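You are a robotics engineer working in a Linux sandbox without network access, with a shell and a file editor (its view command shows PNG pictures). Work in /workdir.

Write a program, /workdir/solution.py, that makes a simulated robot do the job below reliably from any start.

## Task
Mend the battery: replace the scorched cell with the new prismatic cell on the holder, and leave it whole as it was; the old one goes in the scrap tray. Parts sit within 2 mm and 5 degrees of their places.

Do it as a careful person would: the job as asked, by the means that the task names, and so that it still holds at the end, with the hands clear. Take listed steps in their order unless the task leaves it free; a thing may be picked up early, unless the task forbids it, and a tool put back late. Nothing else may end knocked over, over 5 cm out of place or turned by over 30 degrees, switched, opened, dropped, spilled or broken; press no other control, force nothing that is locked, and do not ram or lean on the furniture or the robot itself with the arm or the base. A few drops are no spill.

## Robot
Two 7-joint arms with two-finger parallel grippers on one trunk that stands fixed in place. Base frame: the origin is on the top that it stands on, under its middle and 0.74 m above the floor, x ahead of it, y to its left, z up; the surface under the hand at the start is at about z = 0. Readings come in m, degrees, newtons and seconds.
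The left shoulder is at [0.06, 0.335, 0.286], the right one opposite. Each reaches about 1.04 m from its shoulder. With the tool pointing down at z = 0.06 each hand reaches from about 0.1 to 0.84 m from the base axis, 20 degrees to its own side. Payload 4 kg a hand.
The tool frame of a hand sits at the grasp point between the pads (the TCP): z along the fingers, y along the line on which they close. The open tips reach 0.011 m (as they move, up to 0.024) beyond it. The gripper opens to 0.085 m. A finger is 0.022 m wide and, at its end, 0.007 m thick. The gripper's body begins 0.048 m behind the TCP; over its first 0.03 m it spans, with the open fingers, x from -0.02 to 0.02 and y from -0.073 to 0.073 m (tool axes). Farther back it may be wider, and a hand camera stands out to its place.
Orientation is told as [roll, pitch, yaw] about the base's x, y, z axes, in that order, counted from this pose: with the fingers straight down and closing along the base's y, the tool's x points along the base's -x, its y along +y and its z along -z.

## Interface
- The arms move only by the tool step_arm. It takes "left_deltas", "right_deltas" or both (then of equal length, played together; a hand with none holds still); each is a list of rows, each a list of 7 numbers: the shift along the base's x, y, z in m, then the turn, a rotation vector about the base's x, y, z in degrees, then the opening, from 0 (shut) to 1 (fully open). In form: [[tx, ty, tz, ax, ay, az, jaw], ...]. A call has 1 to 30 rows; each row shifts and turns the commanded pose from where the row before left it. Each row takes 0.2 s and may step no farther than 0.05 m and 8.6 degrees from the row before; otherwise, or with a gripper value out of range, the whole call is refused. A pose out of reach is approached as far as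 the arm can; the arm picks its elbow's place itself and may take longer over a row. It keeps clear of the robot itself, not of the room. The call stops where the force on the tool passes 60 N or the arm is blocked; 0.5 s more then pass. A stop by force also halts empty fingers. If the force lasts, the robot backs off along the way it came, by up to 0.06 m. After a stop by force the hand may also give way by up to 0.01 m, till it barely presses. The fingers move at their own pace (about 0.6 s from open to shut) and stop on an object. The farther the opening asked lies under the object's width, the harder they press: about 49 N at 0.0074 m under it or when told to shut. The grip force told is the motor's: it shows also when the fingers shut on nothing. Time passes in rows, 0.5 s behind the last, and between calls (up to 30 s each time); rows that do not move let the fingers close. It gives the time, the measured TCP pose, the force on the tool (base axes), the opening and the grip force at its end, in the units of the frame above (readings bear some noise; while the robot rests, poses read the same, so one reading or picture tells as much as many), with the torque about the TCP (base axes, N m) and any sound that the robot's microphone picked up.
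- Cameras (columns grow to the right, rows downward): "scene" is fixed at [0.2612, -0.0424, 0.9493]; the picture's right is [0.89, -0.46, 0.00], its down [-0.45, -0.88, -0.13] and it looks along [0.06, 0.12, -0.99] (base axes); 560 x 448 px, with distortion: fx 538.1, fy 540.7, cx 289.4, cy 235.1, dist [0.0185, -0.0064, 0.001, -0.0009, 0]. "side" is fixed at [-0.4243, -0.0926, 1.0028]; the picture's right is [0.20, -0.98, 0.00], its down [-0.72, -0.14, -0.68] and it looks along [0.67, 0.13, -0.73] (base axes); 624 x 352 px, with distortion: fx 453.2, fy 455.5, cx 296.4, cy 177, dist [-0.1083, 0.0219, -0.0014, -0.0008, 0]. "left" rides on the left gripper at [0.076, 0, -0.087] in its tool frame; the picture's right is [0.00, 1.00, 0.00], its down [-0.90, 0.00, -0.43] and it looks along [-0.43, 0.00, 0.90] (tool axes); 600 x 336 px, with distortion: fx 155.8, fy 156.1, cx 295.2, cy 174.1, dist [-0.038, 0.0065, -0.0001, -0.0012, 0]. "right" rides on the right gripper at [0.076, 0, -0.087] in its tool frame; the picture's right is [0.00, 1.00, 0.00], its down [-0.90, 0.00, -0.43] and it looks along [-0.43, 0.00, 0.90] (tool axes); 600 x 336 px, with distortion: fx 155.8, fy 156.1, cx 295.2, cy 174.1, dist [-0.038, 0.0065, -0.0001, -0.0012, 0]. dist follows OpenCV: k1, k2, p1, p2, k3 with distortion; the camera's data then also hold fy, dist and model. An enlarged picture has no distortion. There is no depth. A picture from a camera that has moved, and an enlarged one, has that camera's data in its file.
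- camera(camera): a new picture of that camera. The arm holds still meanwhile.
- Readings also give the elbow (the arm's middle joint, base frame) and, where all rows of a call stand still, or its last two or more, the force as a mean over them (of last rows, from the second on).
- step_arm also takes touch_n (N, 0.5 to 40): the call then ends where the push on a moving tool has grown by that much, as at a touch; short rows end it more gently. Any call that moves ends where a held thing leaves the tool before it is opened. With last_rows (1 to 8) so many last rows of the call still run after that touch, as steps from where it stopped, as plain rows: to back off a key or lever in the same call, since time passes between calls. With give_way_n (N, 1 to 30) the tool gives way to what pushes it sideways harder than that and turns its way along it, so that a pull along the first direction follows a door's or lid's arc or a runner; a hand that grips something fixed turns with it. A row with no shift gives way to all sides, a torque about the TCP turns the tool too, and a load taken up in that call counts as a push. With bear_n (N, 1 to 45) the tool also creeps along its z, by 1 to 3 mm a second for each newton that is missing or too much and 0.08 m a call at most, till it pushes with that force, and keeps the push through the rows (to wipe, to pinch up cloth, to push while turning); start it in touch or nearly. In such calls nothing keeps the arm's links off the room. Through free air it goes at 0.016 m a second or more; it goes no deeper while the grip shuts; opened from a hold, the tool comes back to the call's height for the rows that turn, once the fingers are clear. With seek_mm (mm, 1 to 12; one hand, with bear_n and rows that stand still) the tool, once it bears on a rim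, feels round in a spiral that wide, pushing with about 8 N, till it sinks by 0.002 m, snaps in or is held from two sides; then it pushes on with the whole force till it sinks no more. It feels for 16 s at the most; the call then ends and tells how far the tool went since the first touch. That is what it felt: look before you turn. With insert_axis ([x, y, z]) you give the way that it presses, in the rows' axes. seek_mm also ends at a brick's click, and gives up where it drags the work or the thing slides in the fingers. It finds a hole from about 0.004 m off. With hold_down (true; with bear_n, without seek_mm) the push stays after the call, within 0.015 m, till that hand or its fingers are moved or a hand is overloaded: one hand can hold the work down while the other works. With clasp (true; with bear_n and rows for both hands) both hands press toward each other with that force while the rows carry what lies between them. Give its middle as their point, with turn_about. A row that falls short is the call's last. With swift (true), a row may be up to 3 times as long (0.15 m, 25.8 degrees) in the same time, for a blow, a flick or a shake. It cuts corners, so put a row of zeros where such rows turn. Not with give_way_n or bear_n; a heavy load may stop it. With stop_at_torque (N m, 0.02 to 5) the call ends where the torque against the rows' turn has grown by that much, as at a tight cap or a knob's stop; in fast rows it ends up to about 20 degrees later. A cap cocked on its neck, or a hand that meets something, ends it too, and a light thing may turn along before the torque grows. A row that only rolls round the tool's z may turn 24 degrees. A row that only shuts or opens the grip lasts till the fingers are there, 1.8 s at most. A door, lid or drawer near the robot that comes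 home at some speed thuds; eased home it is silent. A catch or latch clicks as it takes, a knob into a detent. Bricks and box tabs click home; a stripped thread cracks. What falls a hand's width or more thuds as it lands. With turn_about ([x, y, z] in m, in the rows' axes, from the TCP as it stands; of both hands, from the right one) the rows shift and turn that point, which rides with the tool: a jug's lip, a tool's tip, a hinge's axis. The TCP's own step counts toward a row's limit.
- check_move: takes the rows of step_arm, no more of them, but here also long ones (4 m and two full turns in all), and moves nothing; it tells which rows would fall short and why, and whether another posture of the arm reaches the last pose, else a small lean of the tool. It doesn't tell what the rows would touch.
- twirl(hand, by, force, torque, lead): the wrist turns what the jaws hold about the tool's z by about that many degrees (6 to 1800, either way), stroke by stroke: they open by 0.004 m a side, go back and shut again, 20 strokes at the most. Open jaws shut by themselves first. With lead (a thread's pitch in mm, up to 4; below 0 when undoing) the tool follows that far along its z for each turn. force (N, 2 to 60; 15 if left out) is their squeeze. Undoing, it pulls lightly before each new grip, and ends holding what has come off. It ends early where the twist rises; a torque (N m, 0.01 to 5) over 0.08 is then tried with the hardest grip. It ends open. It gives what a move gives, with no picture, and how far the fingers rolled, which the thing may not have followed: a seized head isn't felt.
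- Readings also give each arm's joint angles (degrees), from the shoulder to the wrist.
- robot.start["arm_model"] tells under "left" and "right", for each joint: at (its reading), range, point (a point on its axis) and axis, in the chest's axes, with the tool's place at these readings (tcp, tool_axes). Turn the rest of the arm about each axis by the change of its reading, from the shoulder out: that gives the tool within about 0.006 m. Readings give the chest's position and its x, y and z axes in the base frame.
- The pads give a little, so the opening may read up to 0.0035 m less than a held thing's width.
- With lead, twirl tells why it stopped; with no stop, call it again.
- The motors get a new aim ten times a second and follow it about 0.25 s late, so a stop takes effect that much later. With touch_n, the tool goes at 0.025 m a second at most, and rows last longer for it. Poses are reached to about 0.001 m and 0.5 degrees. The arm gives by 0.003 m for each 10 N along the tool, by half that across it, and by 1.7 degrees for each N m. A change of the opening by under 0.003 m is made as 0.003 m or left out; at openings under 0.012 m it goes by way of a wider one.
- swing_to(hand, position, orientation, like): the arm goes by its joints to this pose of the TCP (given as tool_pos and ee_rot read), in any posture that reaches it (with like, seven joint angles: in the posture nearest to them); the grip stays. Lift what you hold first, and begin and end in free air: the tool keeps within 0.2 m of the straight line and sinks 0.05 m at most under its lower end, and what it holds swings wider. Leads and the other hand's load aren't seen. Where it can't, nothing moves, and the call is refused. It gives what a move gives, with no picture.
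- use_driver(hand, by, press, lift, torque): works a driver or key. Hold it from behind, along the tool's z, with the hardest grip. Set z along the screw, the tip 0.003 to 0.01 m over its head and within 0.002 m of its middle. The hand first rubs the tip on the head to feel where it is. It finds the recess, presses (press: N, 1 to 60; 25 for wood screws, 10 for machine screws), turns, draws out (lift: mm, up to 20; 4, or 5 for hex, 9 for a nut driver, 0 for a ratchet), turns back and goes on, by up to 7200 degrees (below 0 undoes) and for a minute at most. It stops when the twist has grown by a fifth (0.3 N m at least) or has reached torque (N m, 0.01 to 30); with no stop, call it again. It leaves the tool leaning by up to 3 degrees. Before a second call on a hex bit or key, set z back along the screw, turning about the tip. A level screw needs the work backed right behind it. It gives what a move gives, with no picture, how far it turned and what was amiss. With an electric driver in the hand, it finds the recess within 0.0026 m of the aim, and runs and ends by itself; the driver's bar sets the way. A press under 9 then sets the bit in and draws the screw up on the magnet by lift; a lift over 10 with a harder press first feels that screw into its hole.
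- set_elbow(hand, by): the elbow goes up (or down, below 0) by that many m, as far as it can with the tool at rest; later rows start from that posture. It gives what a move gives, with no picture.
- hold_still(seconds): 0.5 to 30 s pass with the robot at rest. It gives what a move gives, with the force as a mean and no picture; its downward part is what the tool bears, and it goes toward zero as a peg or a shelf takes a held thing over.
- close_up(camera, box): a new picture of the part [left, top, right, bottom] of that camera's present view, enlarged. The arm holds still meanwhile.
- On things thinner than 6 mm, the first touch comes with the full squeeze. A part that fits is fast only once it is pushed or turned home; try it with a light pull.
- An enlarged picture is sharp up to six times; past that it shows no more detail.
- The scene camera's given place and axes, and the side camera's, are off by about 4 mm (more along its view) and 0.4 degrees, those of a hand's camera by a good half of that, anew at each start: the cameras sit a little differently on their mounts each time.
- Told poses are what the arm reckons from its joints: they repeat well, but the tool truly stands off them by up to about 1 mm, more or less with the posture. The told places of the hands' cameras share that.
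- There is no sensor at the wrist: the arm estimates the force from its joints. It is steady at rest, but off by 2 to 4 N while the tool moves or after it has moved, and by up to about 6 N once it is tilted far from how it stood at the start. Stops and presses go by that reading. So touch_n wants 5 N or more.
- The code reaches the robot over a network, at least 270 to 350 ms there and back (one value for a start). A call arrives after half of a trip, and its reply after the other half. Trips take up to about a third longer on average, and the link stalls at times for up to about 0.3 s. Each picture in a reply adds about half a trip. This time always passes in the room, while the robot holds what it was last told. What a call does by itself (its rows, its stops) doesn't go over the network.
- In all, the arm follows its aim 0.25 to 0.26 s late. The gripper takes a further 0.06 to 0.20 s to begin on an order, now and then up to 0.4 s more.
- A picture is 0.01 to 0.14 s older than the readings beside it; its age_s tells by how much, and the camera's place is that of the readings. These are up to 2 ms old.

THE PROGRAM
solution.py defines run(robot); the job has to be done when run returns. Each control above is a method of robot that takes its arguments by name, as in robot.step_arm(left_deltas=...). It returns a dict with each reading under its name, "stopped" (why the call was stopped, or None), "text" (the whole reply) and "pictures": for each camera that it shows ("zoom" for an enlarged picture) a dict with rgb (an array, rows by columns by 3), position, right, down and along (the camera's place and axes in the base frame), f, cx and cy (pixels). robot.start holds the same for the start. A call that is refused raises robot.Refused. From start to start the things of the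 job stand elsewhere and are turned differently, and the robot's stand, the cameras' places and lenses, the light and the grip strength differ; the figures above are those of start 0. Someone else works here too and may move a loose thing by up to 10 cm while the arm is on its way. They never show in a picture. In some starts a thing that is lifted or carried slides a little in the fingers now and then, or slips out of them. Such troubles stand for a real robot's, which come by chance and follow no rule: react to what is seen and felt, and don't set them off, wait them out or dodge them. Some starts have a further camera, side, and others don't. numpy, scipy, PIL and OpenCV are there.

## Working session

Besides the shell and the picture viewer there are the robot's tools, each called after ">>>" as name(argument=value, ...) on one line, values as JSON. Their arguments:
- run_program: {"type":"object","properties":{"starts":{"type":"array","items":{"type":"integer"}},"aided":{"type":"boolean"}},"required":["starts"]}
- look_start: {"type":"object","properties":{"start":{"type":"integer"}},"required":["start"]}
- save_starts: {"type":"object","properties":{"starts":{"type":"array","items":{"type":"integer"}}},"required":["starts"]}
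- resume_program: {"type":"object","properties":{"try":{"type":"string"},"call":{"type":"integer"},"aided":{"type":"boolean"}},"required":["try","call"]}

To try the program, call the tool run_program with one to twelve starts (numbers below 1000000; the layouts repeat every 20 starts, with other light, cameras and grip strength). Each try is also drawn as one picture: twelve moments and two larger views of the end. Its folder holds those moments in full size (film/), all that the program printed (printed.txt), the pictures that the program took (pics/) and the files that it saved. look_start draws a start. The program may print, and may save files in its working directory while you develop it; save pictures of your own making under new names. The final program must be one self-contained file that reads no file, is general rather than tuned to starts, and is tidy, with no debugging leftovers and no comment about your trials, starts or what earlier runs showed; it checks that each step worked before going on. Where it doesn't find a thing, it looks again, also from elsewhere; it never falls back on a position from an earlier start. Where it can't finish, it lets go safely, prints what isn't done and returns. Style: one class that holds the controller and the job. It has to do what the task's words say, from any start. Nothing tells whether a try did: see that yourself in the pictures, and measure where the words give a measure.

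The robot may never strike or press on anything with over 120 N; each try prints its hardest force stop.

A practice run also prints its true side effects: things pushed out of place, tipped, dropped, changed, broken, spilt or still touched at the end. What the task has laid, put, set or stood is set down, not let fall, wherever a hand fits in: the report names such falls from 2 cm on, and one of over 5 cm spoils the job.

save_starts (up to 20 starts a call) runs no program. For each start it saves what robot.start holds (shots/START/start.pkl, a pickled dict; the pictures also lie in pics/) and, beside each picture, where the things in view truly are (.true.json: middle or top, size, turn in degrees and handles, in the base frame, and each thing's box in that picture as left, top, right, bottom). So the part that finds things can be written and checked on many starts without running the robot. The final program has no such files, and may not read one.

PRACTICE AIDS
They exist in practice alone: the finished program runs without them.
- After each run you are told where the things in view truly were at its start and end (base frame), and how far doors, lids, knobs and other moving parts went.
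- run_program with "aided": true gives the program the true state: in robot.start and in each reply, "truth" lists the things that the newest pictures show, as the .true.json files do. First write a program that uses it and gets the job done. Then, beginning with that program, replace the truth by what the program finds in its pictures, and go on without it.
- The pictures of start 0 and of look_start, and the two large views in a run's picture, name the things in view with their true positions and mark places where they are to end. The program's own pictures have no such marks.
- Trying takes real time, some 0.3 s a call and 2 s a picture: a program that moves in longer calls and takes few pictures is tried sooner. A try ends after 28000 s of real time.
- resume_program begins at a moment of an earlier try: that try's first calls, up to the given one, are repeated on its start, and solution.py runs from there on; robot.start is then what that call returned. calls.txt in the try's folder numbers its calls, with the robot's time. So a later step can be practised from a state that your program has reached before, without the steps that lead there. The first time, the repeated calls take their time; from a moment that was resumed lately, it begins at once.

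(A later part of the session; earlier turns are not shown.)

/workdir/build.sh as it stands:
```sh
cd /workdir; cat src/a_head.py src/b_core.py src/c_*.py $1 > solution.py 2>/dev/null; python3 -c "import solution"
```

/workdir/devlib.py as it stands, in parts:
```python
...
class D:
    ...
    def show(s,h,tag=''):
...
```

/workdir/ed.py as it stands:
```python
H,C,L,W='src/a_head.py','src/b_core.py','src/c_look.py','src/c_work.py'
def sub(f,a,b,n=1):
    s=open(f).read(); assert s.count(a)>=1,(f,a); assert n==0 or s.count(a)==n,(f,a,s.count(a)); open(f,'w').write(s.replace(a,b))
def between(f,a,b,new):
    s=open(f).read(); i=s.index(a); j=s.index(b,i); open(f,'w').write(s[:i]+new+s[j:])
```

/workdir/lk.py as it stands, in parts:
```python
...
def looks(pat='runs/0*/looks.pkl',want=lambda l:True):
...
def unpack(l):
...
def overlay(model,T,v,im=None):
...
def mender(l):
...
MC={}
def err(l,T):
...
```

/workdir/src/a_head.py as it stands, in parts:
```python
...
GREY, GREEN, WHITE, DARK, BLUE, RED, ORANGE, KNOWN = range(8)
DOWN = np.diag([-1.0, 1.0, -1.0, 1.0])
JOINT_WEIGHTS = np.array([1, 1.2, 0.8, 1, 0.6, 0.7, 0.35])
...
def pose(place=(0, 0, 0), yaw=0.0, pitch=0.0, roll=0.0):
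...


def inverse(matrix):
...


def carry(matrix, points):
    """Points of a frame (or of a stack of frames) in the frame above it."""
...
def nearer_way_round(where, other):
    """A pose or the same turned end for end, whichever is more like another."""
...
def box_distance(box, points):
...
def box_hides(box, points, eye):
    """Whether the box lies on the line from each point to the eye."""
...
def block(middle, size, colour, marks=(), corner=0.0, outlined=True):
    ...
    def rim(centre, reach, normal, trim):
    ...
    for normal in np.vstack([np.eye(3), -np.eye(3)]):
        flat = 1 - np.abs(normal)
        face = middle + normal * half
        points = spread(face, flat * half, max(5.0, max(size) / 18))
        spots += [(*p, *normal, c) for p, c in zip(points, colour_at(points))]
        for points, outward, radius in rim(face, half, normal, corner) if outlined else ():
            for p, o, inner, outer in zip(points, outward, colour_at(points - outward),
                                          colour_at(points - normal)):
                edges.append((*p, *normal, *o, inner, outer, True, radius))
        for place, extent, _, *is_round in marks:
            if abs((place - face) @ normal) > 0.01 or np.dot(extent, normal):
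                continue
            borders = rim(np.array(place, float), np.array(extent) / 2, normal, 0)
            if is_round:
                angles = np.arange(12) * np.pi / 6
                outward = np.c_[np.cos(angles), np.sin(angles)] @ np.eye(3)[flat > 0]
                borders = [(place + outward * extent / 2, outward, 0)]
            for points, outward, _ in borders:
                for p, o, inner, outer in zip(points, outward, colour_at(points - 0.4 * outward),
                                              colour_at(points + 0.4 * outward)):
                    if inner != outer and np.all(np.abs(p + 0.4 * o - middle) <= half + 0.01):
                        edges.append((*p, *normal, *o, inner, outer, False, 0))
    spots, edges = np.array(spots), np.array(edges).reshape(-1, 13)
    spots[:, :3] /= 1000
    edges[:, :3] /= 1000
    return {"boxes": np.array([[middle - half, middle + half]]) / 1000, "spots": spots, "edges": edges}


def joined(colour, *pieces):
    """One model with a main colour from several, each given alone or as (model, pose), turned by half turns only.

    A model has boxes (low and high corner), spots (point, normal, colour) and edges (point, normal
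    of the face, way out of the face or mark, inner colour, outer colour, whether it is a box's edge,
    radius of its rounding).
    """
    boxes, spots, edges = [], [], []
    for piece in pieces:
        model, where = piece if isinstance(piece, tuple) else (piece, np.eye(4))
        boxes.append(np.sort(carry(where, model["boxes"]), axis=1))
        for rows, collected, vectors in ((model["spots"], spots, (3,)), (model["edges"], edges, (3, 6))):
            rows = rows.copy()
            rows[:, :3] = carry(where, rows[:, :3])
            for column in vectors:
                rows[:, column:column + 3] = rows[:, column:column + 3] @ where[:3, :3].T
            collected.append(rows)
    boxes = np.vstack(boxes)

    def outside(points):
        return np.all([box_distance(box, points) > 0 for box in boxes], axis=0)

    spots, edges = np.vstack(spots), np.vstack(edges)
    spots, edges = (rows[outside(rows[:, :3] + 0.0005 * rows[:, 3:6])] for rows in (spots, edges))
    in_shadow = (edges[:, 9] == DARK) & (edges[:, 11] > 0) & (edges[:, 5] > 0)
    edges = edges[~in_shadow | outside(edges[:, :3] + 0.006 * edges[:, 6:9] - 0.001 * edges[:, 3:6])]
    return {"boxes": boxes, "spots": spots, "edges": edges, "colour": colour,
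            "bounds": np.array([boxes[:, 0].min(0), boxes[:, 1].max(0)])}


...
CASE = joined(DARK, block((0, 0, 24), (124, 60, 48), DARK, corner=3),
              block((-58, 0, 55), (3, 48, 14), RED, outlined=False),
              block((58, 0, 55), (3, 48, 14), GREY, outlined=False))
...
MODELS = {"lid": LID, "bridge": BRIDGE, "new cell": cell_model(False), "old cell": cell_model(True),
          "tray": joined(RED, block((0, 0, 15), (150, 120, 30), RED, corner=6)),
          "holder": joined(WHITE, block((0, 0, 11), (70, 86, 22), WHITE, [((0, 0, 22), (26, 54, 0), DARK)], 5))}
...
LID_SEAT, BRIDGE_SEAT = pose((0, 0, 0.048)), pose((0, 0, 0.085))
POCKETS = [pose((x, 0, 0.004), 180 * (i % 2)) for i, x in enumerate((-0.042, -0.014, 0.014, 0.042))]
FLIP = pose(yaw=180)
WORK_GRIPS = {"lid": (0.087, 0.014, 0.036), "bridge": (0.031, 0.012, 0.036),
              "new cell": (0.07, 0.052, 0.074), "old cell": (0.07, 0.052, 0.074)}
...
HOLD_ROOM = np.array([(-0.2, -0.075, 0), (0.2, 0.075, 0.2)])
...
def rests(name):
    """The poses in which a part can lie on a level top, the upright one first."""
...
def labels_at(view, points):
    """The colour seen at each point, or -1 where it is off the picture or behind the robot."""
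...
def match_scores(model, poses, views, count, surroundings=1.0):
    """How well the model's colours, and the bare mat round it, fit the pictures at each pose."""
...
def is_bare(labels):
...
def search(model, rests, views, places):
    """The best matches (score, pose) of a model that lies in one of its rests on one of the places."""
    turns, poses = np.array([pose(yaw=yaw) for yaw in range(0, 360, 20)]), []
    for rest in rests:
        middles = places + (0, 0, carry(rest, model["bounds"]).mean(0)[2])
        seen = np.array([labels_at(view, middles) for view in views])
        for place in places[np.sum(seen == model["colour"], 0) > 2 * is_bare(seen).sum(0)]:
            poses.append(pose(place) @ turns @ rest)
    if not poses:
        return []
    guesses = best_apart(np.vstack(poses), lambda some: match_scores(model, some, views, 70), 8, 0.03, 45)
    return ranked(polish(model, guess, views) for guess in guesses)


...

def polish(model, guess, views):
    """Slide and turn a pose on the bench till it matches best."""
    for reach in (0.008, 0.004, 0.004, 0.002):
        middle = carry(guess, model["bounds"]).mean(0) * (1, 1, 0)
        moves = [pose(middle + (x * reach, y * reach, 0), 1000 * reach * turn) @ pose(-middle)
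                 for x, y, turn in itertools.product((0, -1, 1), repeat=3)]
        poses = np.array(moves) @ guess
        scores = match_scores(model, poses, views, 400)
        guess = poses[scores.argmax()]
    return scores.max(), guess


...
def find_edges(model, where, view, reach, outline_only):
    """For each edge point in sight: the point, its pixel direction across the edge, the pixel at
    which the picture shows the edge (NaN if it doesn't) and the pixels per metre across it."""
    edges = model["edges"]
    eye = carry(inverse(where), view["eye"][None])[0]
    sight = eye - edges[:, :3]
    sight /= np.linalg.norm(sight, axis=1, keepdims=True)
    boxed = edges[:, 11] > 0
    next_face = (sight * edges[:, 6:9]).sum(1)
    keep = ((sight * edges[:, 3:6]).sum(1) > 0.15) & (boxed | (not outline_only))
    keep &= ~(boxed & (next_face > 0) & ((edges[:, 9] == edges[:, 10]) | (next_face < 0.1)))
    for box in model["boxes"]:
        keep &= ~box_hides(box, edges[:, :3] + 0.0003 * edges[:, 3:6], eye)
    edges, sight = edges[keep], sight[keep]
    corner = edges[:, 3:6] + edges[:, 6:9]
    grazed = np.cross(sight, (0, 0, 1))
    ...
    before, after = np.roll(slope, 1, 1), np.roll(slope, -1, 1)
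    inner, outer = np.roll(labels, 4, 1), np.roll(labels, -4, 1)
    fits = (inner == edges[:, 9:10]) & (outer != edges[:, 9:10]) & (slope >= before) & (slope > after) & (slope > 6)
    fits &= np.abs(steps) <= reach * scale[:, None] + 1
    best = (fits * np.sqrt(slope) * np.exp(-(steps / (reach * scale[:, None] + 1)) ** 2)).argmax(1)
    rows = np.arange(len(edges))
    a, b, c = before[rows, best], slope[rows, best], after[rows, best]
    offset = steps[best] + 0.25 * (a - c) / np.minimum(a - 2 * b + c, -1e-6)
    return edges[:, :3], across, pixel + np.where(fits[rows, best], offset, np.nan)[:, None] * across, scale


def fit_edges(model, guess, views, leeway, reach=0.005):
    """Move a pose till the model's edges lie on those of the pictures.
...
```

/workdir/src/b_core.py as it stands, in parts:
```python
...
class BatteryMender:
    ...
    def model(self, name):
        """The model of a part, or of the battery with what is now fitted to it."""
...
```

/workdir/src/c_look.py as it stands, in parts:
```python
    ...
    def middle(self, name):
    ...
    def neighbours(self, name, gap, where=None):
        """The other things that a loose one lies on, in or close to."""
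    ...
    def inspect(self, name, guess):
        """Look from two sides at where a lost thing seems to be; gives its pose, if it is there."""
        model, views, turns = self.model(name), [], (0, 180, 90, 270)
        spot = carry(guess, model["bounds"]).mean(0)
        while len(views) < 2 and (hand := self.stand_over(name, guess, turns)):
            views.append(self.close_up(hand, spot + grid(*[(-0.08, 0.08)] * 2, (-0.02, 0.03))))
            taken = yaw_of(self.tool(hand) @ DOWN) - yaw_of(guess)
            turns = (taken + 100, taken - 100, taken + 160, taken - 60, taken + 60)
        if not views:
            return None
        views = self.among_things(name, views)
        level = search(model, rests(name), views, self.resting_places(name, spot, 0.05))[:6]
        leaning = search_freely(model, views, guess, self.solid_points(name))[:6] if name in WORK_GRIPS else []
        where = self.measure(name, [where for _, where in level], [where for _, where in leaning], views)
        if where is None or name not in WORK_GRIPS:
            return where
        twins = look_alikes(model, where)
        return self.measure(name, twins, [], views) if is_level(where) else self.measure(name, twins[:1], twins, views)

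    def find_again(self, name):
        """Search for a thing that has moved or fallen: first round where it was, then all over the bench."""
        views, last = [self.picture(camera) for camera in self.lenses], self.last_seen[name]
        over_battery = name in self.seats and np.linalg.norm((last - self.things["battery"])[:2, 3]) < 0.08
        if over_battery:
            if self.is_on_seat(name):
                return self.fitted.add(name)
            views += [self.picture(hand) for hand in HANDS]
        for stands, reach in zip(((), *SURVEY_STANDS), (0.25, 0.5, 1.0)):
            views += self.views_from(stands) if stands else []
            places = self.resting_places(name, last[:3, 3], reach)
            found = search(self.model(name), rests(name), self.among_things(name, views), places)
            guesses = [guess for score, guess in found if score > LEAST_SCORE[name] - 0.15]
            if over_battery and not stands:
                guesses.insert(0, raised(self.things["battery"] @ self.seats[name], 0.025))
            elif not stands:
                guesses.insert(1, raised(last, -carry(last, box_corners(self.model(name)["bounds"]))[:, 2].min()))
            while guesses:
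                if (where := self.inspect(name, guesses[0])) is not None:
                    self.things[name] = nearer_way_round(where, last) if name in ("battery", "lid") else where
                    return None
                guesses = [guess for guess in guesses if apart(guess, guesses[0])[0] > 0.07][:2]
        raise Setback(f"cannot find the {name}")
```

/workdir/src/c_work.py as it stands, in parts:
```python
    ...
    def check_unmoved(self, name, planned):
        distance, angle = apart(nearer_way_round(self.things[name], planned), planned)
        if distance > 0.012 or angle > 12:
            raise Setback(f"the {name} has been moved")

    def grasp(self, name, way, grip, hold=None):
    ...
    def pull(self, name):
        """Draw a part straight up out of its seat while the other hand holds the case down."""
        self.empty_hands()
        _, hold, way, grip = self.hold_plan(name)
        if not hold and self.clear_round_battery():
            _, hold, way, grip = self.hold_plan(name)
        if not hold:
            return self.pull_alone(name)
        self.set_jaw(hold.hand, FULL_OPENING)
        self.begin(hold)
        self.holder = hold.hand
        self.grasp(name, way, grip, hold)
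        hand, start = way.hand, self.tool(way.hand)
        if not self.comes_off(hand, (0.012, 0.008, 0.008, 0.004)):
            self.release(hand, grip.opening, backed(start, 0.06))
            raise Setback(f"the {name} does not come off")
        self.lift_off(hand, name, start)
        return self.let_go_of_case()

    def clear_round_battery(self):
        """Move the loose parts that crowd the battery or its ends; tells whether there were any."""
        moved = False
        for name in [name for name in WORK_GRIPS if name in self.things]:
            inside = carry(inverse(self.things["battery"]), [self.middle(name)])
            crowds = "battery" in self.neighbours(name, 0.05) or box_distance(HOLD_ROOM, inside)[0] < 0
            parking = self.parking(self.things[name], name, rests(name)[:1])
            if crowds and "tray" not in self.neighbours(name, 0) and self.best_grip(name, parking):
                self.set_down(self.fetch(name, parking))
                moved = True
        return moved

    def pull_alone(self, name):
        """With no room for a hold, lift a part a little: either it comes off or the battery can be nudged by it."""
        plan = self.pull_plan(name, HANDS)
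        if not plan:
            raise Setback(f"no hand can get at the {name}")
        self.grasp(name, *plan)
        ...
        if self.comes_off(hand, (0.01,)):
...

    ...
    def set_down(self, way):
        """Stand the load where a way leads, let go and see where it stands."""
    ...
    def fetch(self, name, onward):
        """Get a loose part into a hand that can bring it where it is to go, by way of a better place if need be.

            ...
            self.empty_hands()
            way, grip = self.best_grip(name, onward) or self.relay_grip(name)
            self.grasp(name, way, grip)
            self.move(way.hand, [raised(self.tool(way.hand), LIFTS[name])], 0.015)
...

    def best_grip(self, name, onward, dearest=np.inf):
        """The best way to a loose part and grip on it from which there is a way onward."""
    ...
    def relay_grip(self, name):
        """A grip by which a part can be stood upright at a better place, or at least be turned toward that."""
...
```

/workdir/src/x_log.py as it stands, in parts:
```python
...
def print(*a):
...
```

```bash
cd /workdir && mkdir -p old/src3 && cp src/*.py old/src3/ && cat > e.py <<'EOF'
from ed import *
# search: any of a model's main colours
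sub(H,'''    turns, poses = np.array([pose(yaw=yaw) for yaw in range(0, 360, 20)]), []
''','''    turns, poses = np.array([pose(yaw=yaw) for yaw in range(0, 360, 20)]), []
    main_colours = np.flatnonzero(np.bincount(model["spots"][:, 6].astype(int)) > 0.25 * len(model["spots"]))
''')
sub(H,'''np.sum(seen == model["colour"], 0) > 2 * is_bare(seen).sum(0)]:''','''np.isin(seen, main_colours).sum(0) > 2 * is_bare(seen).sum(0)]:''')
sub(H,'''def polish(model, guess, views):''','''def red_end_votes(model, where, views):
    """How many more points of the case's red end are seen red than otherwise, with the battery at a pose."""
    spots, votes = CASE["spots"][CASE["spots"][:, 6] == RED], 0
    for view in views:
        points, eye = spots[:, :3] + 0.0003 * spots[:, 3:6], carry(inverse(where), view["eye"][None])[0]
        hidden = np.any([box_hides(box, points, eye) for box in model["boxes"]], axis=0)
        seen = labels_at(view, carry(where, spots[~hidden, :3]))
        votes += 2 * np.sum(seen == RED) - np.sum(seen >= 0)
    return votes


def polish(model, guess, views):''')
sub(L,'''        if where is None or name not in WORK_GRIPS:
            return where
''','''        if where is not None and name == "battery":
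            where = nearer_way_round(where, self.last_seen[name])
            turned = red_end_votes(model, where @ FLIP, views) > red_end_votes(model, where, views) + 15
            return where @ FLIP if turned else where
        if where is None or name not in WORK_GRIPS:
            return where
''')
sub(L,'''nearer_way_round(where, last) if name in ("battery", "lid") else where''','''nearer_way_round(where, last) if name == "lid" else where''')
sub(W,'''        if distance > 0.012 or angle > 12:
            raise''','''        if distance > 0.012 or angle > 12:
            self.last_seen[name] = self.things.pop(name)
            raise''')
between(W,'    def clear_round_battery(self):','    def pull_alone','''    def clear_round(self, crowded):
        """Move the loose parts that crowd a thing, or the ends of the battery; tells whether there were any."""
        moved = False
        for name in [name for name in WORK_GRIPS if name in self.things and name != crowded]:
            inside = carry(inverse(self.things["battery"]), [self.middle(name)])
            at_an_end = crowded == "battery" and box_distance(HOLD_ROOM, inside)[0] < 0
            crowds = at_an_end or crowded in self.neighbours(name, 0.05)
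            parking = self.parking(self.things[name], name, rests(name)[:1])
            if crowds and "tray" not in self.neighbours(name, 0) and self.best_grip(name, parking):
                self.set_down(self.fetch(name, parking))
                moved = True
        return moved

''')
sub(W,'self.clear_round_battery()','self.clear_round("battery")',2)
sub(W,'''            way, grip = self.best_grip(name, onward) or self.relay_grip(name)
''','''            plan = self.best_grip(name, onward)
            if not plan and self.clear_round(name):
                plan = self.best_grip(name, onward)
            way, grip = plan or self.relay_grip(name)
''')
EOF
python3 e.py && sh build.sh && python3 - <<'EOF'
from lk import *
import collections
m=mender(dict(fitted=set(),pocket=None,seats={"lid":LID_SEAT,"bridge":BRIDGE_SEAT,"new cell":POCKETS[2]},things={}))
for n in MODELS: print(n,(np.bincount(MODELS[n]['spots'][:,6].astype(int),minlength=7)/len(MODELS[n]['spots'])).round(2))
for f,p in (({'lid','bridge'},None),({'bridge'},None),(set(),None),(set(),2),({'new cell'},2),({'new cell','bridge'},2)):
    m.fitted,m.pocket=f,p; M=m.model('battery'); print(f,p,(np.bincount(M['spots'][:,6].astype(int),minlength=7)/len(M['spots'])).round(2))
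MC.clear()
R=[]
for l in looks(want=lambda l:l['name']=='battery' and l['kind'] in('look','inspect') and 'lid' not in l['fitted'] and l['result'] is not None and l['truth']):
    m=mender(l); T=l['result']; e=err(l,T)
    if e is None: continue
    if abs(e[3])>90: T=T@FLIP
    vs=[unpack({'view':v}) for v in l['views']] if l['kind']=='inspect' else [unpack(l)]
    MC.clear(); M=m.model('battery'); a,b=red_end_votes(M,T,vs),red_end_votes(M,T@FLIP,vs); R.append(a-b)
    if l['kind']=='inspect': print(l['run'],l['n'],a,b)
print(len(R),np.percentile(R,[0,2,10,25,50,90]))
EOF
```

```text
lid [0.18 0.   0.81 0.01 0.   0.   0.  ]
bridge [0.   0.   0.   0.03 0.   0.03 0.94]
new cell [0.   0.   0.14 0.07 0.76 0.02 0.  ]
old cell [0.   0.   0.04 0.18 0.76 0.02 0.01]
tray [0. 0. 0. 0. 0. 1. 0.]
holder [0.   0.   0.91 0.09 0.   0.   0.  ]
{'bridge', 'lid'} None [0.   0.   0.57 0.43 0.   0.   0.  ]
{'bridge'} None [0.04 0.   0.12 0.32 0.32 0.06 0.14]
set() None [0.04 0.   0.16 0.4  0.32 0.07 0.  ]
set() 2 [0.05 0.   0.14 0.46 0.28 0.07 0.  ]
{'new cell'} 2 [0.04 0.   0.16 0.4  0.32 0.07 0.  ]
{'bridge', 'new cell'} 2 [0.04 0.   0.12 0.32 0.32 0.06 0.14]
028_start35 145 0 -12
028_start35 379 0 0
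028_start36 99 21 0
028_start36 256 12 0
028_start40 263 0 -12
263 [ 0.    3.24  7.   10.   40.   52.  ]
```

```bash
cd /workdir && cat > e.py <<'EOF'
from ed import *
sub(H,'> 0.25 * len(model["spots"]))','> 0.1 * len(model["spots"]))')
sub(L,'views) + 15','views) + 5')
EOF
python3 e.py && sh build.sh && cat rp.py mock.py | head -90; ls; ls runs | head -40 | tr '\n' ' '; ls runs/001_* | head -30
```

```text
"""rebuild views from a run's saved pictures"""
from lk import *
import json,os
def state(run,k=-1):
    st=loads(f'runs/{run}/states.pkl')[k]; m=BatteryMender.__new__(BatteryMender); m.__dict__.update(st); m.models={}
    m.__dict__.update(pickle.load(open(f'runs/{run}/big.pkl','rb'))); start=pickle.load(open(f'runs/{run}/start.pkl','rb'))
    m.lenses=start['pictures']; m.arms={h:arm_model(start,h) for h in HANDS}; m.waypoints={h:m.make_waypoints(m.arms[h]) for h in HANDS}; m.start=start
    return m
def pic(m,run,name,hand):
    j=json.load(open(f'runs/{run}/pics/{name}.json')); rgb=cv2.imread(f'runs/{run}/pics/{name}.png')[...,::-1].copy()
    axes=m.lens_axes(j); R=m.eyes[hand][1].T@axes; R=Rotation.from_matrix(R.T).as_matrix()
    eye=np.array(j['position'])+R@(m.eyes[hand][0]-HAND_EYE)
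    sm=cv2.GaussianBlur(rgb.astype(np.float32),(0,0),.7)
    return dict(eye=eye,axes=axes,focal=np.array([j['f']]*2),centre=np.array([j['cx'],j['cy']]),dist=np.zeros(5),smooth=sm,rgb=rgb,labels=colour_labels(sm),cover=np.full(sm.shape[:2],9,np.float32))
"""kinematic stand-in for the robot (dev only)"""
import pickle,numpy as np
import solution as S
class Mock:
    class Refused(Exception): pass
    def __init__(s,i,state=None):
        s.start=pickle.load(open(f'/workdir/shots/{i}/start.pkl','rb')); s.start['text']=''
        if state: s.start.update(state)
        s.arms={h:S.arm_model(s.start,h) for h in S.HANDS}
        s.q={h:np.array([s.start[h+'_joint angles']],float) for h in S.HANDS}
        s.op={h:.085 for h in S.HANDS}; s.t=0; s.n=0; s.swings=0; s.width={h:0 for h in S.HANDS}
        s.start.update(s.reply())
    def reply(s):
        r={'stopped':None,'text':'','clock':s.t}; s.n+=1
        for h in S.HANDS:
            T=S.forward(s.arms[h],s.q[h])[0][0]
            r[h+'_tool_pos']=T[:3,3]; r[h+'_ee_rot']=S.Rotation.from_matrix((T@S.DOWN)[:3,:3]).as_euler('xyz',degrees=True)
            r[h+'_joint angles']=s.q[h][0]; r[h+'_opening']=s.op[h]; r[h+'_force']=[0,0,0]
        return r
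    def step_arm(s,left_deltas=None,right_deltas=None,**k):
        for h,rows in(('left',left_deltas),('right',right_deltas)):
            if rows is None: continue
            T=S.forward(s.arms[h],s.q[h])[0][0]
            for r in rows:
                T=S.shifted(T,r[:3]); T[:3,:3]=S.Rotation.from_rotvec(r[3:6],degrees=True).as_matrix()@T[:3,:3]
                s.q[h],ok=S.solve(s.arms[h],s.q[h],T,4); s.op[h]=max(r[6]*.085,s.width[h]); s.t+=.2
        s.t+=.9; return s.reply()
    def swing_to(s,hand,position,orientation,like):
        s.t+=1+np.abs(s.q[hand]-like).max()/25; s.q[hand]=np.array([like]); s.swings+=1; return s.reply()
    def camera(s,camera): return dict(s.reply(),pictures={camera:s.start['pictures'][camera]})
build.sh
devlib.py
dry.py
dryfall.py
dv.py
e.py
ed.py
grid.py
kin.py
lk.py
log.txt
mkmaps.py
mock.py
mont.py
o1.txt
o2.txt
old
pics
res.txt
rp.py
runs
shots
sm.sh
solution.py
src
start0
t.py
t2.py
t3.py
t4.py
t5.py
t6.py
t7.py
t8.py
t9.py
v
002_start8 003_start2 004_start2 005_start2 006_start2 007_start2 008_start2 009_start9 010_start9 011_start9 012_start0 012_start5 013_start0 013_start1 013_start2 013_start3 013_start4 013_start5 013_start6 013_start7 013_start8 013_start9 014_start10 014_start11 014_start12 014_start13 014_start14 014_start15 014_start16 014_start17 014_start18 014_start19 015_start14 015_start9 016_start1 017_start10 017_start11 017_start15 017_start17 017_start19 ls: cannot access 'runs/001_*': No such file or directory
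```

```bash
cd /workdir && grep -n -B14 -A3 "no free way" runs/028_start37/log.txt | cut -c1-200 | head -80
```

```text
1-[0 0s] == survey  
2-[37 58s] DROP-SHIFT battery [-22.7  50.6   0. ]
3-[37 58s] == take_off lid {'battery': '0.207 -0.097 47', 'tray': '0.302 0.120 -90', 'holder': '0.278 -0.372 -90', 'new cell': '0.378 -0.298 10'} 
4-[53 107s] look battery [0.0, 0.0] NONE d[-23.7  48.6  -0. ] yaw3.5 tilt0.0/0.0 BAD
5-Setback: the battery is not where it was
6-[61 117s] inspect battery [ 232. -146.    0.] [0.24, 0.24, 0.01, 0.02, 0.01, 0.02] NONE d[ 1. -0. -0.] yaw0.0 tilt0.0/0.0
7-[105 213s] find_again battery False TRUE [([0.273, -0.248, 0.031], 171.0, 0), ([0.273, -0.248, 0.087], 171.0, 0)]
8-Setback: cannot find the battery
9-[113 234s] inspect battery [ 274. -248.    0.] [0.37, 0.37, 0.26, 0.14, 0.03, 0.13] d[ 0.3  0.7 -0.2] yaw0.3 tilt0.0/0.0
10-[113 234s] find_again battery (array([ 273.3, -247.3,   -0.2]), 0, (), 'd[ 0.3  0.7 -0.2] yaw0.3 tilt0.0/0.0') TRUE [([0.273, -0.248, 0.031], 171.0, 0), ([0.273, -0.248, 0.087], 171.0, 0)]
11:Setback: the left arm finds no free way
12:Setback: the left arm finds no free way
13:Setback: the left arm finds no free way
14-[136 289s] look battery [0.65, 0.65] moved 0.7 d[0.5 1.  0.4] yaw0.3 tilt0.0/0.0
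15-[142 299s] close left case 59.8 lean 62 [-1.7 -1.1 -1.3] 55.5
16-[145 302s] look battery [0.64, 0.64] moved 0.7 d[-0.   0.6  0.2] yaw-0.0 tilt0.0/0.0
```

```bash
cd /workdir && cat > t4.py <<'EOF'
from lk import *
ims=[]
for l in looks('runs/02*/looks.pkl',want=lambda l:l['kind']=='inspect' and l['name'] in('battery','tray')):
    MC.clear(); m=mender(l); M=m.model(l['name']); vs=[unpack({'view':v}) for v in l['views']]
    G=l['result'] if l['result'] is not None else l['guess']
    lw=[.005,.005,.002,.02,.02,5]
    j=fit_edges(M,G,vs,lw); s=[fit_edges(M,G,[v],lw) for v in vs]
    print(l['run'],l['n'],l['name'],sorted(l['fitted']),len(vs),'joint %.2f'%j[1],err(l,j[0]),['%.2f %d %s'%(x[1],x[2],err(l,x[0])) for x in s],'sc %.2f'%match_scores(M,j[0][None],vs,400,0)[0])
    if l['run'].endswith('37') and l['name']=='battery': ims+=[overlay(M,j[0],v) for v in vs]
cv2.imwrite('v/a.png',np.vstack([np.hstack(ims[:2]),np.hstack(ims[2:4])])[...,::-1])
EOF
OMP_NUM_THREADS=1 python3 t4.py
```

```text
028_start35 145 battery [] 2 joint 0.60 [0.82 0.07 0.17 0.35 0.  ] ['0.63 256 [0.86 0.   0.35 0.31 0.  ]', '0.61 177 [ 0.57  0.25 -0.56  0.44  0.  ]'] sc 0.54
028_start35 196 tray [] 2 joint 0.67 [-0.37 -0.56  1.66  0.18  0.  ] ['1.00 242 [-0.71  0.95  1.78  0.12  0.  ]', '1.00 242 [ 0.05 -0.74  1.72  0.17  0.  ]'] sc 0.87
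028_start35 320 battery ['bridge', 'new cell'] 2 joint 0.00 [75.39 39.3   0.    5.52  0.  ] ['0.00 0 [75.39 39.3   0.    5.52  0.  ]', '0.00 0 [75.39 39.3   0.    5.52  0.  ]'] sc -0.87
028_start35 353 battery ['bridge', 'new cell'] 2 joint 0.00 [75.39 39.3   0.    5.52  0.  ] ['0.00 0 [75.39 39.3   0.    5.52  0.  ]', '0.00 0 [75.39 39.3   0.    5.52  0.  ]'] sc -0.83
028_start35 379 battery ['bridge', 'new cell'] 2 joint 0.59 [ 0.5   0.24 -0.32  0.38  0.  ] ['0.67 198 [0.55 0.55 0.11 0.27 0.  ]', '0.95 150 [-0.27 -0.33  0.1   0.21  0.  ]'] sc 0.46
028_start36 99 battery ['bridge'] 2 joint 0.60 [ 0.07 -0.02 -0.91  0.38  0.  ] ['0.66 202 [ 0.07  0.32 -0.13  0.29  0.  ]', '0.75 157 [ 0.39 -0.56  0.    0.53  0.  ]'] sc 0.48
028_start36 256 battery [] 2 joint 0.60 [-0.82  0.08 -0.7   0.61  0.  ] ['0.62 248 [-0.85  0.32 -0.51  0.53  0.  ]', '0.59 188 [-0.59 -0.18 -0.41  0.52  0.  ]'] sc 0.53
028_start37 61 battery ['bridge', 'lid'] 2 joint 0.25 [ 0.28 -0.93  0.08  0.03  0.  ] ['0.46 203 [ 0.23 -0.97 -0.27  0.05  0.  ]', '0.29 110 [ 0.3   1.06 -0.42  0.19  0.  ]'] sc 0.78
028_start37 113 battery ['bridge', 'lid'] 2 joint 0.37 [ 0.31  0.73 -0.24  0.25  0.  ] ['0.69 302 [ 0.3   0.74 -0.22  0.26  0.  ]', '0.29 110 [ 1.39 -0.72  0.05  0.46  0.  ]'] sc 0.80
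028_start37 279 tray [] 2 joint 0.92 [-0.2  -0.34  1.21 -0.04  0.  ] ['0.99 239 [-0.42 -0.15  0.96  0.01  0.  ]', '0.99 240 [ 0.09 -0.57  1.36 -0.1   0.  ]'] sc 0.87
028_start40 62 battery ['bridge', 'lid'] 2 joint 0.96 [-0.57  1.09 -0.65  0.25  0.  ] ['0.93 408 [-0.33  1.17 -0.41  0.24  0.  ]', '1.00 438 [-0.79  0.94 -0.4   0.26  0.  ]'] sc 0.87
028_start40 191 tray [] 2 joint 0.66 [ 1.05 -0.    1.21 -0.46  0.  ] ['0.96 233 [ 0.2   0.03  1.41 -0.29  0.  ]', '0.98 238 [ 1.55  0.17  1.53 -0.25  0.  ]'] sc 0.87
028_start40 263 battery ['new cell'] 2 joint 0.57 [   0.02   -0.91   -0.31 -179.95    0.  ] ['0.62 251 [   0.1    -1.31    0.55 -179.94    0.  ]', '0.73 215 [  -0.28   -0.7    -0.11 -179.88    0.  ]'] sc 0.55
```

View /workdir/v/a.png

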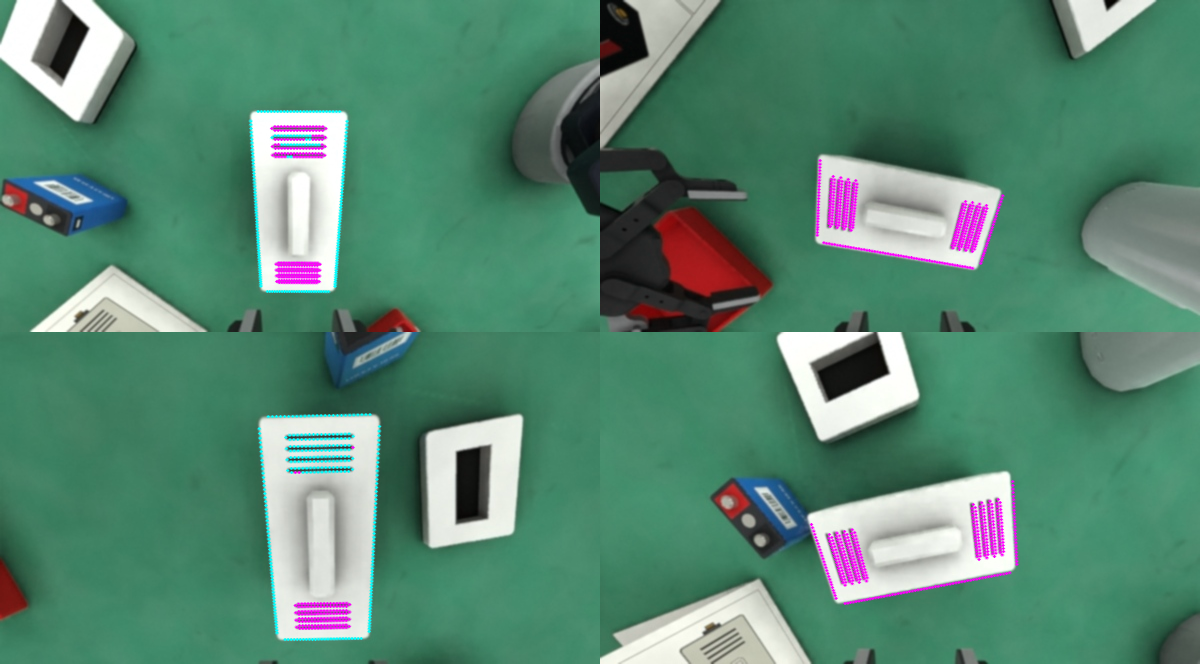

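```bash
cd /workdir && cat > e.py <<'EOF'
from ed import *
sub(H,'''edges.append((*p, *normal, *o, inner, outer, True, radius))''','''edges.append((*p, *normal, *o, inner, outer, BOX_EDGE, radius))''')
sub(H,'''            borders = rim(np.array(place, float), np.array(extent) / 2, normal, 0)
''','''            borders = rim(np.array(place, float), np.array(extent) / 2, normal, 0)
            kind = FINE_LINE if sorted(extent)[1] < 3 else MARK_EDGE
''')
sub(H,'''edges.append((*p, *normal, *o, inner, outer, False, 0))''','''edges.append((*p, *normal, *o, inner, outer, kind, 0))''')
sub(H,'''outer colour, whether it is a box's edge,
    radius of its rounding).''','''outer colour, kind, radius of its rounding).''')
sub(H,'(edges[:, 11] > 0) & (edges[:, 5] > 0)','(edges[:, 11] == BOX_EDGE) & (edges[:, 5] > 0)')
sub(H,'boxed = edges[:, 11] > 0','boxed = edges[:, 11] == BOX_EDGE')
sub(H,'''DOWN = np.diag''','''BOX_EDGE, MARK_EDGE, FINE_LINE = range(3)
DOWN = np.diag''')
sub(H,'''    return edges[:, :3], across, pixel + np.where(fits[rows, best], offset, np.nan)[:, None] * across, scale
''','''    pixel += np.where(fits[rows, best], offset, np.nan)[:, None] * across
    counts = fits[rows, best] | (edges[:, 11] != FINE_LINE)
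    return edges[counts, :3], across[counts], pixel[counts], scale[counts]
''')
sub(H,'''which the picture shows the edge (NaN if it doesn't) and the pixels per metre across it."""''','''which the picture shows the edge (NaN if it doesn't) and the pixels per metre across it.
    Fine lines may be blurred away, so they are left out where they don't show."""''')
EOF
python3 e.py && sh build.sh && export OMP_NUM_THREADS=1 && python3 t4.py | cut -c1-150 && (timeout 550 python3 t.py look > o1.txt & timeout 550 python3 t.py load > o2.txt; wait; cut -c1-200 o1.txt | tail -45; cut -c1-200 o2.txt | tail -22)
```

```text
028_start35 145 battery [] 2 joint 0.67 [0.82 0.07 0.17 0.35 0.  ] ['0.72 256 [0.86 0.   0.35 0.31 0.  ]', '0.66 177 [ 0.57  0.25 -0.56  0.44  0.  ]']
028_start35 196 tray [] 2 joint 0.67 [-0.37 -0.56  1.66  0.18  0.  ] ['1.00 242 [-0.71  0.95  1.78  0.12  0.  ]', '1.00 242 [ 0.05 -0.74  1.72  0.17  
028_start35 320 battery ['bridge', 'new cell'] 2 joint 0.00 [75.39 39.3   0.    5.52  0.  ] ['0.00 0 [75.39 39.3   0.    5.52  0.  ]', '0.00 0 [75.39 
028_start35 353 battery ['bridge', 'new cell'] 2 joint 0.00 [75.39 39.3   0.    5.52  0.  ] ['0.00 0 [75.39 39.3   0.    5.52  0.  ]', '0.00 0 [75.39 
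028_start35 379 battery ['bridge', 'new cell'] 2 joint 0.59 [ 0.5   0.24 -0.32  0.38  0.  ] ['0.67 198 [0.55 0.55 0.11 0.27 0.  ]', '0.95 150 [-0.27 -
028_start36 99 battery ['bridge'] 2 joint 0.60 [ 0.07 -0.02 -0.91  0.38  0.  ] ['0.66 202 [ 0.07  0.32 -0.13  0.29  0.  ]', '0.75 157 [ 0.39 -0.56  0.
028_start36 256 battery [] 2 joint 0.62 [-0.82  0.08 -0.7   0.61  0.  ] ['0.63 248 [-0.85  0.32 -0.51  0.53  0.  ]', '0.64 188 [-0.59 -0.18 -0.41  0.5
028_start37 61 battery ['bridge', 'lid'] 2 joint 0.65 [ 0.28 -0.93  0.08  0.03  0.  ] ['1.00 203 [ 0.23 -0.97 -0.27  0.05  0.  ]', '1.00 110 [ 0.3   1
028_start37 113 battery ['bridge', 'lid'] 2 joint 0.73 [ 0.31  0.73 -0.24  0.25  0.  ] ['1.00 302 [ 0.3   0.74 -0.22  0.26  0.  ]', '1.00 110 [ 1.39 -
028_start37 279 tray [] 2 joint 0.92 [-0.2  -0.34  1.21 -0.04  0.  ] ['0.99 239 [-0.42 -0.15  0.96  0.01  0.  ]', '0.99 240 [ 0.09 -0.57  1.36 -0.1   
028_start40 62 battery ['bridge', 'lid'] 2 joint 1.00 [-0.57  1.09 -0.65  0.25  0.  ] ['1.00 408 [-0.33  1.17 -0.41  0.24  0.  ]', '1.00 438 [-0.79  0
028_start40 191 tray [] 2 joint 0.66 [ 1.05 -0.    1.21 -0.46  0.  ] ['0.96 233 [ 0.2   0.03  1.41 -0.29  0.  ]', '0.98 238 [ 1.55  0.17  1.53 -0.25  
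028_start40 263 battery ['new cell'] 2 joint 0.61 [   0.02   -0.91   -0.31 -179.95    0.  ] ['0.69 251 [   0.1    -1.31    0.55 -179.94    0.  ]', '0.
022_start20 303 lid [0.08, 0.73] sc 0.67 err [ 3.17 12.01 -0.39  0.    0.  ] | guess [ 3.37 12.51 -0.25  0.    0.  ] | old False
022_start23 163 tray [0.82, 0.81] sc 0.18 err [0.31 0.55 2.19 0.13 0.  ] | guess [ 1.18 -0.43  2.24  0.02  0.  ] | old [0.25 0.52 1.97 0.17 0.  ]
022_start23 167 tray [0.0, 0.0] sc 0.22 err None | guess [0.25 0.52 1.97 0.17 0.  ] | old False
022_start23 177 tray [0.0, 0.0] sc 0.23 err None | guess [ 0.59  0.8   0.81 -0.24  0.  ] | old False
022_start23 189 tray [0.0, 0.0] sc 0.21 err None | guess [ 0.26 -0.32  1.11 -0.29  0.  ] | old False
022_start23 199 tray [0.08, 0.0] sc 0.30 err None | guess [ 0.12 -0.52  1.09 -0.21  0.  ] | old False
022_start23 214 tray [0.06, 0.11] sc 0.21 err None | guess [ 0.4   0.9   0.87 -0.19  0.  ] | old False
022_start23 229 tray [0.01, 0.0] sc 0.30 err None | guess [ 0.46  0.53  1.05 -0.27  0.  ] | old False
022_start23 244 tray [0.05, 0.0] sc 0.29 err None | guess [-0.11 -0.24  1.06 -0.29  0.  ] | old False
022_start32 143 tray [0.77, 0.59] sc 0.68 err [ 1.44  4.08  1.   -0.7   0.  ] | guess [-5. -0. -0. -0.  0.] | old [ 1.41  4.08  1.14 -0.69  0.  ]
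022_start33 245 new cell [0.09, 0.0] sc 0.15 err None | guess [-18. -19.  32.   0.  90.] | old False
023_start22 152 old cell [0.46, 0.47, 0.47] sc 0.34 err [  0.33   0.13   0.19 179.99   0.  ] | guess [ 1.  0. -0.  0.  0.] | old [ 0.3  -0.29  0.86 -0.64  0.  ]
023_start23 237 bridge [0.32] sc 0.13 err [  22.09  -26.51    0.15 -179.98    0.  ] | guess [ 25.64 -45.66   1.3    0.93   0.  ] | old False
025_start25 289 tray [0.94, 0.96] sc 0.59 err [-0.84 -1.15  3.54 -0.36  0.  ] | guess [-0.21 -0.95  2.2  -0.27  0.  ] | old [-0.84 -1.07  3.35 -0.34  0.  ]
025_start25 390 lid [0.68, 0.67] sc 0.54 err [ 1.74 -1.94  2.71  0.   -0.  ] | guess [ 2. -1.  0.  0. -0.] | old False
025_start29 217 battery [0.39, 0.39] sc 0.21 err [ 0.86 -0.55 -0.28  0.12  0.  ] | guess [ 0.84 -0.16 -0.57 -0.02  0.  ] | old [ 0.85 -0.51 -0.34  0.13  0.  ]
025_start29 237 battery [0.2, 0.38] sc 0.18 err [-0.21  0.9  -0.39  0.82  0.  ] | guess [ 0.48  1.09 -0.4   0.91  0.  ] | old [-0.17  0.93 -0.63  0.8   0.  ]
026_start34 335 lid [0.03, 0.01] sc -0.45 err None | guess [ 35.28 -62.87  -0.71   1.6    0.  ] | old False
026_start34 358 lid [0.84, 0.84] sc 0.57 err [  1.68   7.15 -12.42   0.    90.  ] | guess [  1.73   7.22 -12.21   0.    90.  ] | old [ -5.1   -6.22 -12.39   0.    90.  ]
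026_start34 362 lid [0.84, 0.84] sc 0.60 err [ -5.23  -6.14 -12.23   0.    90.  ] | guess [ -5.1   -6.22 -12.39   0.    90.  ] | old [ -5.23  -6.14 -12.21   0.    90.  ]
026_start34 381 lid [0.08, 0.11] sc 0.48 err None | guess [ 11.25 -46.47 -17.5   17.81 -90.  ] | old False
026_start34 439 lid [0.17, 0.01] sc 0.24 err None | guess [ 14.88  13.03 -22.5   -5.14 -25.  ] | old False
026_start34 458 lid [0.84, 0.72] sc 0.56 err [ -4.45  -5.62 -13.02   0.    90.  ] | guess [ -9.9   -3.18 -12.12   0.    90.  ] | old [ -4.45  -5.62 -13.     0.    90.  ]
026_start34 480 lid [0.09, 0.17] sc 0.39 err None | guess [-38.12 -26.35 -17.5   20.51 -90.  ] | old False
026_start34 510 lid [0.28, 0.24, 0.84, 0.22] sc 0.66 err [-15.48   3.17  -0.63   0.     0.16] | guess [-10.39   2.02   8.29   0.     0.24] | old [-0.75  0.95 -0.62  0.    0.1 ]
026_start34 540 lid [0.39, 0.02] sc 0.67 err [-10.76   1.6    0.32  26.74   0.  ] | guess [-18.57  11.9   -0.5   13.71   0.  ] | old False
028_start35 131 battery [0.04, 0.0] sc -0.77 err None | guess [85.71 -4.79  0.03 -6.47  0.  ] | old False
028_start35 183 tray [0.01, 0.0] sc -0.16 err None | guess [-16.81 -57.31  -0.     6.46   0.  ] | old False
028_start35 311 battery [0.0, 0.0] sc -0.75 err None | guess [75.39 39.3   0.07  5.52  0.  ] | old False
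028_start36 85 battery [0.01, 0.06] sc -0.72 err None | guess [-64.02  -4.25  -0.24 167.57   0.  ] | old False
028_start36 173 tray [0.37, 0.0] sc 0.52 err [-27.16  -0.48   1.3    0.02   0.  ] | guess [-45.16  -8.85  -0.   -10.52   0.  ] | old [-27.16  -0.44   1.42   0.02   0.  ]
028_start36 180 tray [0.4, 0.33] sc 0.65 err [-9.15 -0.09  2.08  0.05  0.  ] | guess [-27.16  -0.44   1.42   0.02   0.  ] | old [-9.16  0.    1.39  0.09  0.  ]
028_start36 247 battery [0.03, 0.02] sc -0.68 err None | guess [-63.99  19.62  -0.26  10.74   0.  ] | old False
028_start36 297 bridge [0.33, 0.08] sc -0.30 err None | guess [ -3.8  -52.37   0.31  -0.08   0.  ] | old False
028_start37 53 battery [0.02, 0.01] sc -0.57 err None | guess [-23.69  48.65  -0.     3.47   0.  ] | old False
028_start37 262 tray [0.04, 0.05] sc 0.12 err None | guess [ 3.34 42.24 -0.   11.81  0.  ] | old False
028_start40 45 battery [0.83, 0.11] sc 0.45 err [ 2.87 20.57 -0.24  0.1   0.  ] | guess [  5.8   36.47  -0.   -14.3    0.  ] | old False
028_start40 179 tray [0.04, 0.01] sc 0.22 err None | guess [78.8  -8.08 -0.    0.32  0.  ] | old False
028_start40 252 battery [0.0, 0.01] sc -0.77 err None | guess [-72.07  39.21  -0.28  11.95   0.  ] | old False
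battery 339 rms [0.66 1.27 0.54 0.42 0.  ] share [0.38 0.59 0.71] score [0.18 0.32 0.47]
lid 67 rms [ 2.6   2.61  2.85  3.27 19.06] share [0.39 0.8  0.98] score [0.49 0.59 0.74]
bridge 67 rms [ 2.77  3.29  0.61 21.99  0.35] share [0.32 0.9  0.97] score [0.13 0.69 0.71]
tray 68 rms [3.57 0.82 1.63 0.25 0.  ] share [0.37 0.84 0.98] score [0.18 0.54 0.66]
old cell 26 rms [ 0.63  0.54  1.34 35.3   0.62] share [0.47 0.64 0.79] score [0.34 0.44 0.52]
new cell 62 rms [0.84 0.8  0.97 0.39 0.18] share [0.66 0.79 0.9 ] score [0.56 0.63 0.65]
021_start18 19 bridge [0.86, 0.87, 0.53, 0.65, 0.17] sc 0.54 err [-0.11 -1.56  3.53  0.    0.98] | guess [ 0.2  -1.7   0.21  0.    1.  ] | old [-0.01 -0.97  1.45  0.    0.96]
022_start20 283 lid [0.71, 0.68, 0.63, 0.7, 0.67] sc 0.53 err [-1.43 -1.37  0.94  0.    2.99] | guess [-1.1  -1.16  1.07  0.    3.  ] | old [-1.44 -1.37  0.94  0.    2.99]
022_start23 164 old cell [0.41, 0.48, 0.48, 0.21, 0.45] sc 0.43 err [-12.72  11.23 -24.73  -0.25 -23.42] | guess [-12.45  11.44 -24.38  -0.28 -23.56] | old [-18.05  17.78  -1.57  -0.19  -8.56]
022_start23 250 old cell [0.54, 0.45, 0.62, 0.6, 0.44] sc 0.43 err [-12.75  21.53  -7.28  -0.02 -39.46] | guess [-12.86  21.38  -8.34  -0.01 -39.66] | old [-0.78  0.85  0.75  0.   -0.36]
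022_start33 239 new cell [0.93, 0.93, 0.88, 0.88, 0.85] sc 0.77 err [ 4.12  5.19 -0.88  0.    9.66] | guess [ 1.52  2.4  -0.1   0.    9.79] | old [ 4.36  5.38 -1.81  0.    9.76]
025_start29 350 bridge [0.77, 0.1, 0.1, 0.5, 0.69] sc 0.17 err [-0.82 -0.05  2.49  0.    0.94] | guess [-1.19 -1.39  0.46  0.    0.97] | old [-0.92 -0.19  2.51  0.    0.94]
026_start34 369 lid [0.47, 0.23, 0.29, 0.37, 0.33] sc 0.55 err [ -4.84  -5.9  -11.36   0.    90.  ] | guess [ -4.68  -6.02 -12.21   0.    90.  ] | old [  0.87  -8.75 -11.17   0.    90.07]
026_start34 372 lid [0.4, 0.19, 0.31, 0.16, 0.24] sc 0.62 err [  5.34 -16.52   2.7    0.   -64.67] | guess [  3.43 -12.44   4.61   0.   -64.81] | old [  5.36 -16.34   2.75   0.   -64.68]
026_start34 463 lid [0.53, 0.26, 0.22, 0.14, 0.2] sc 0.57 err [ -5.29  -5.36 -12.28   0.    89.99] | guess [ -5.4   -5.54 -13.     0.    90.  ] | old [ -5.33  -5.34 -12.29   0.    89.99]
026_start34 471 lid [0.28, 0.11, 0.14, 0.07, 0.16] sc 0.33 err None | guess [-11.34  -3.19   6.97   0.   -66.1 ] | old [-11.34  -3.19   6.97   0.   -66.1 ]
026_start34 533 lid [0.41, 0.34, 0.18, 0.15, 0.16] sc 0.62 err [-1.56 -0.02 -0.44  0.   -0.14] | guess [-2.03 -0.13 -0.72  0.   -0.04] | old [-1.5   0.01 -0.47  0.   -0.12]
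lid 105 rms [ 1.06  1.88  1.81  0.28 13.94] share [0.4  0.71 0.98] score [0.34 0.56 0.6 ]
bridge 103 rms [0.55 0.52 0.81 0.36 0.66] share [0.74 0.81 0.91] score [0.17 0.47 0.53]
old cell 29 rms [3.41 4.54 4.97 0.3  8.58] share [0.48 0.62 0.69] score [0.43 0.47 0.54]
new cell 108 rms [0.8  0.86 1.15 0.36 1.2 ] share [0.48 0.75 0.82] score [0.52 0.6  0.64]
```

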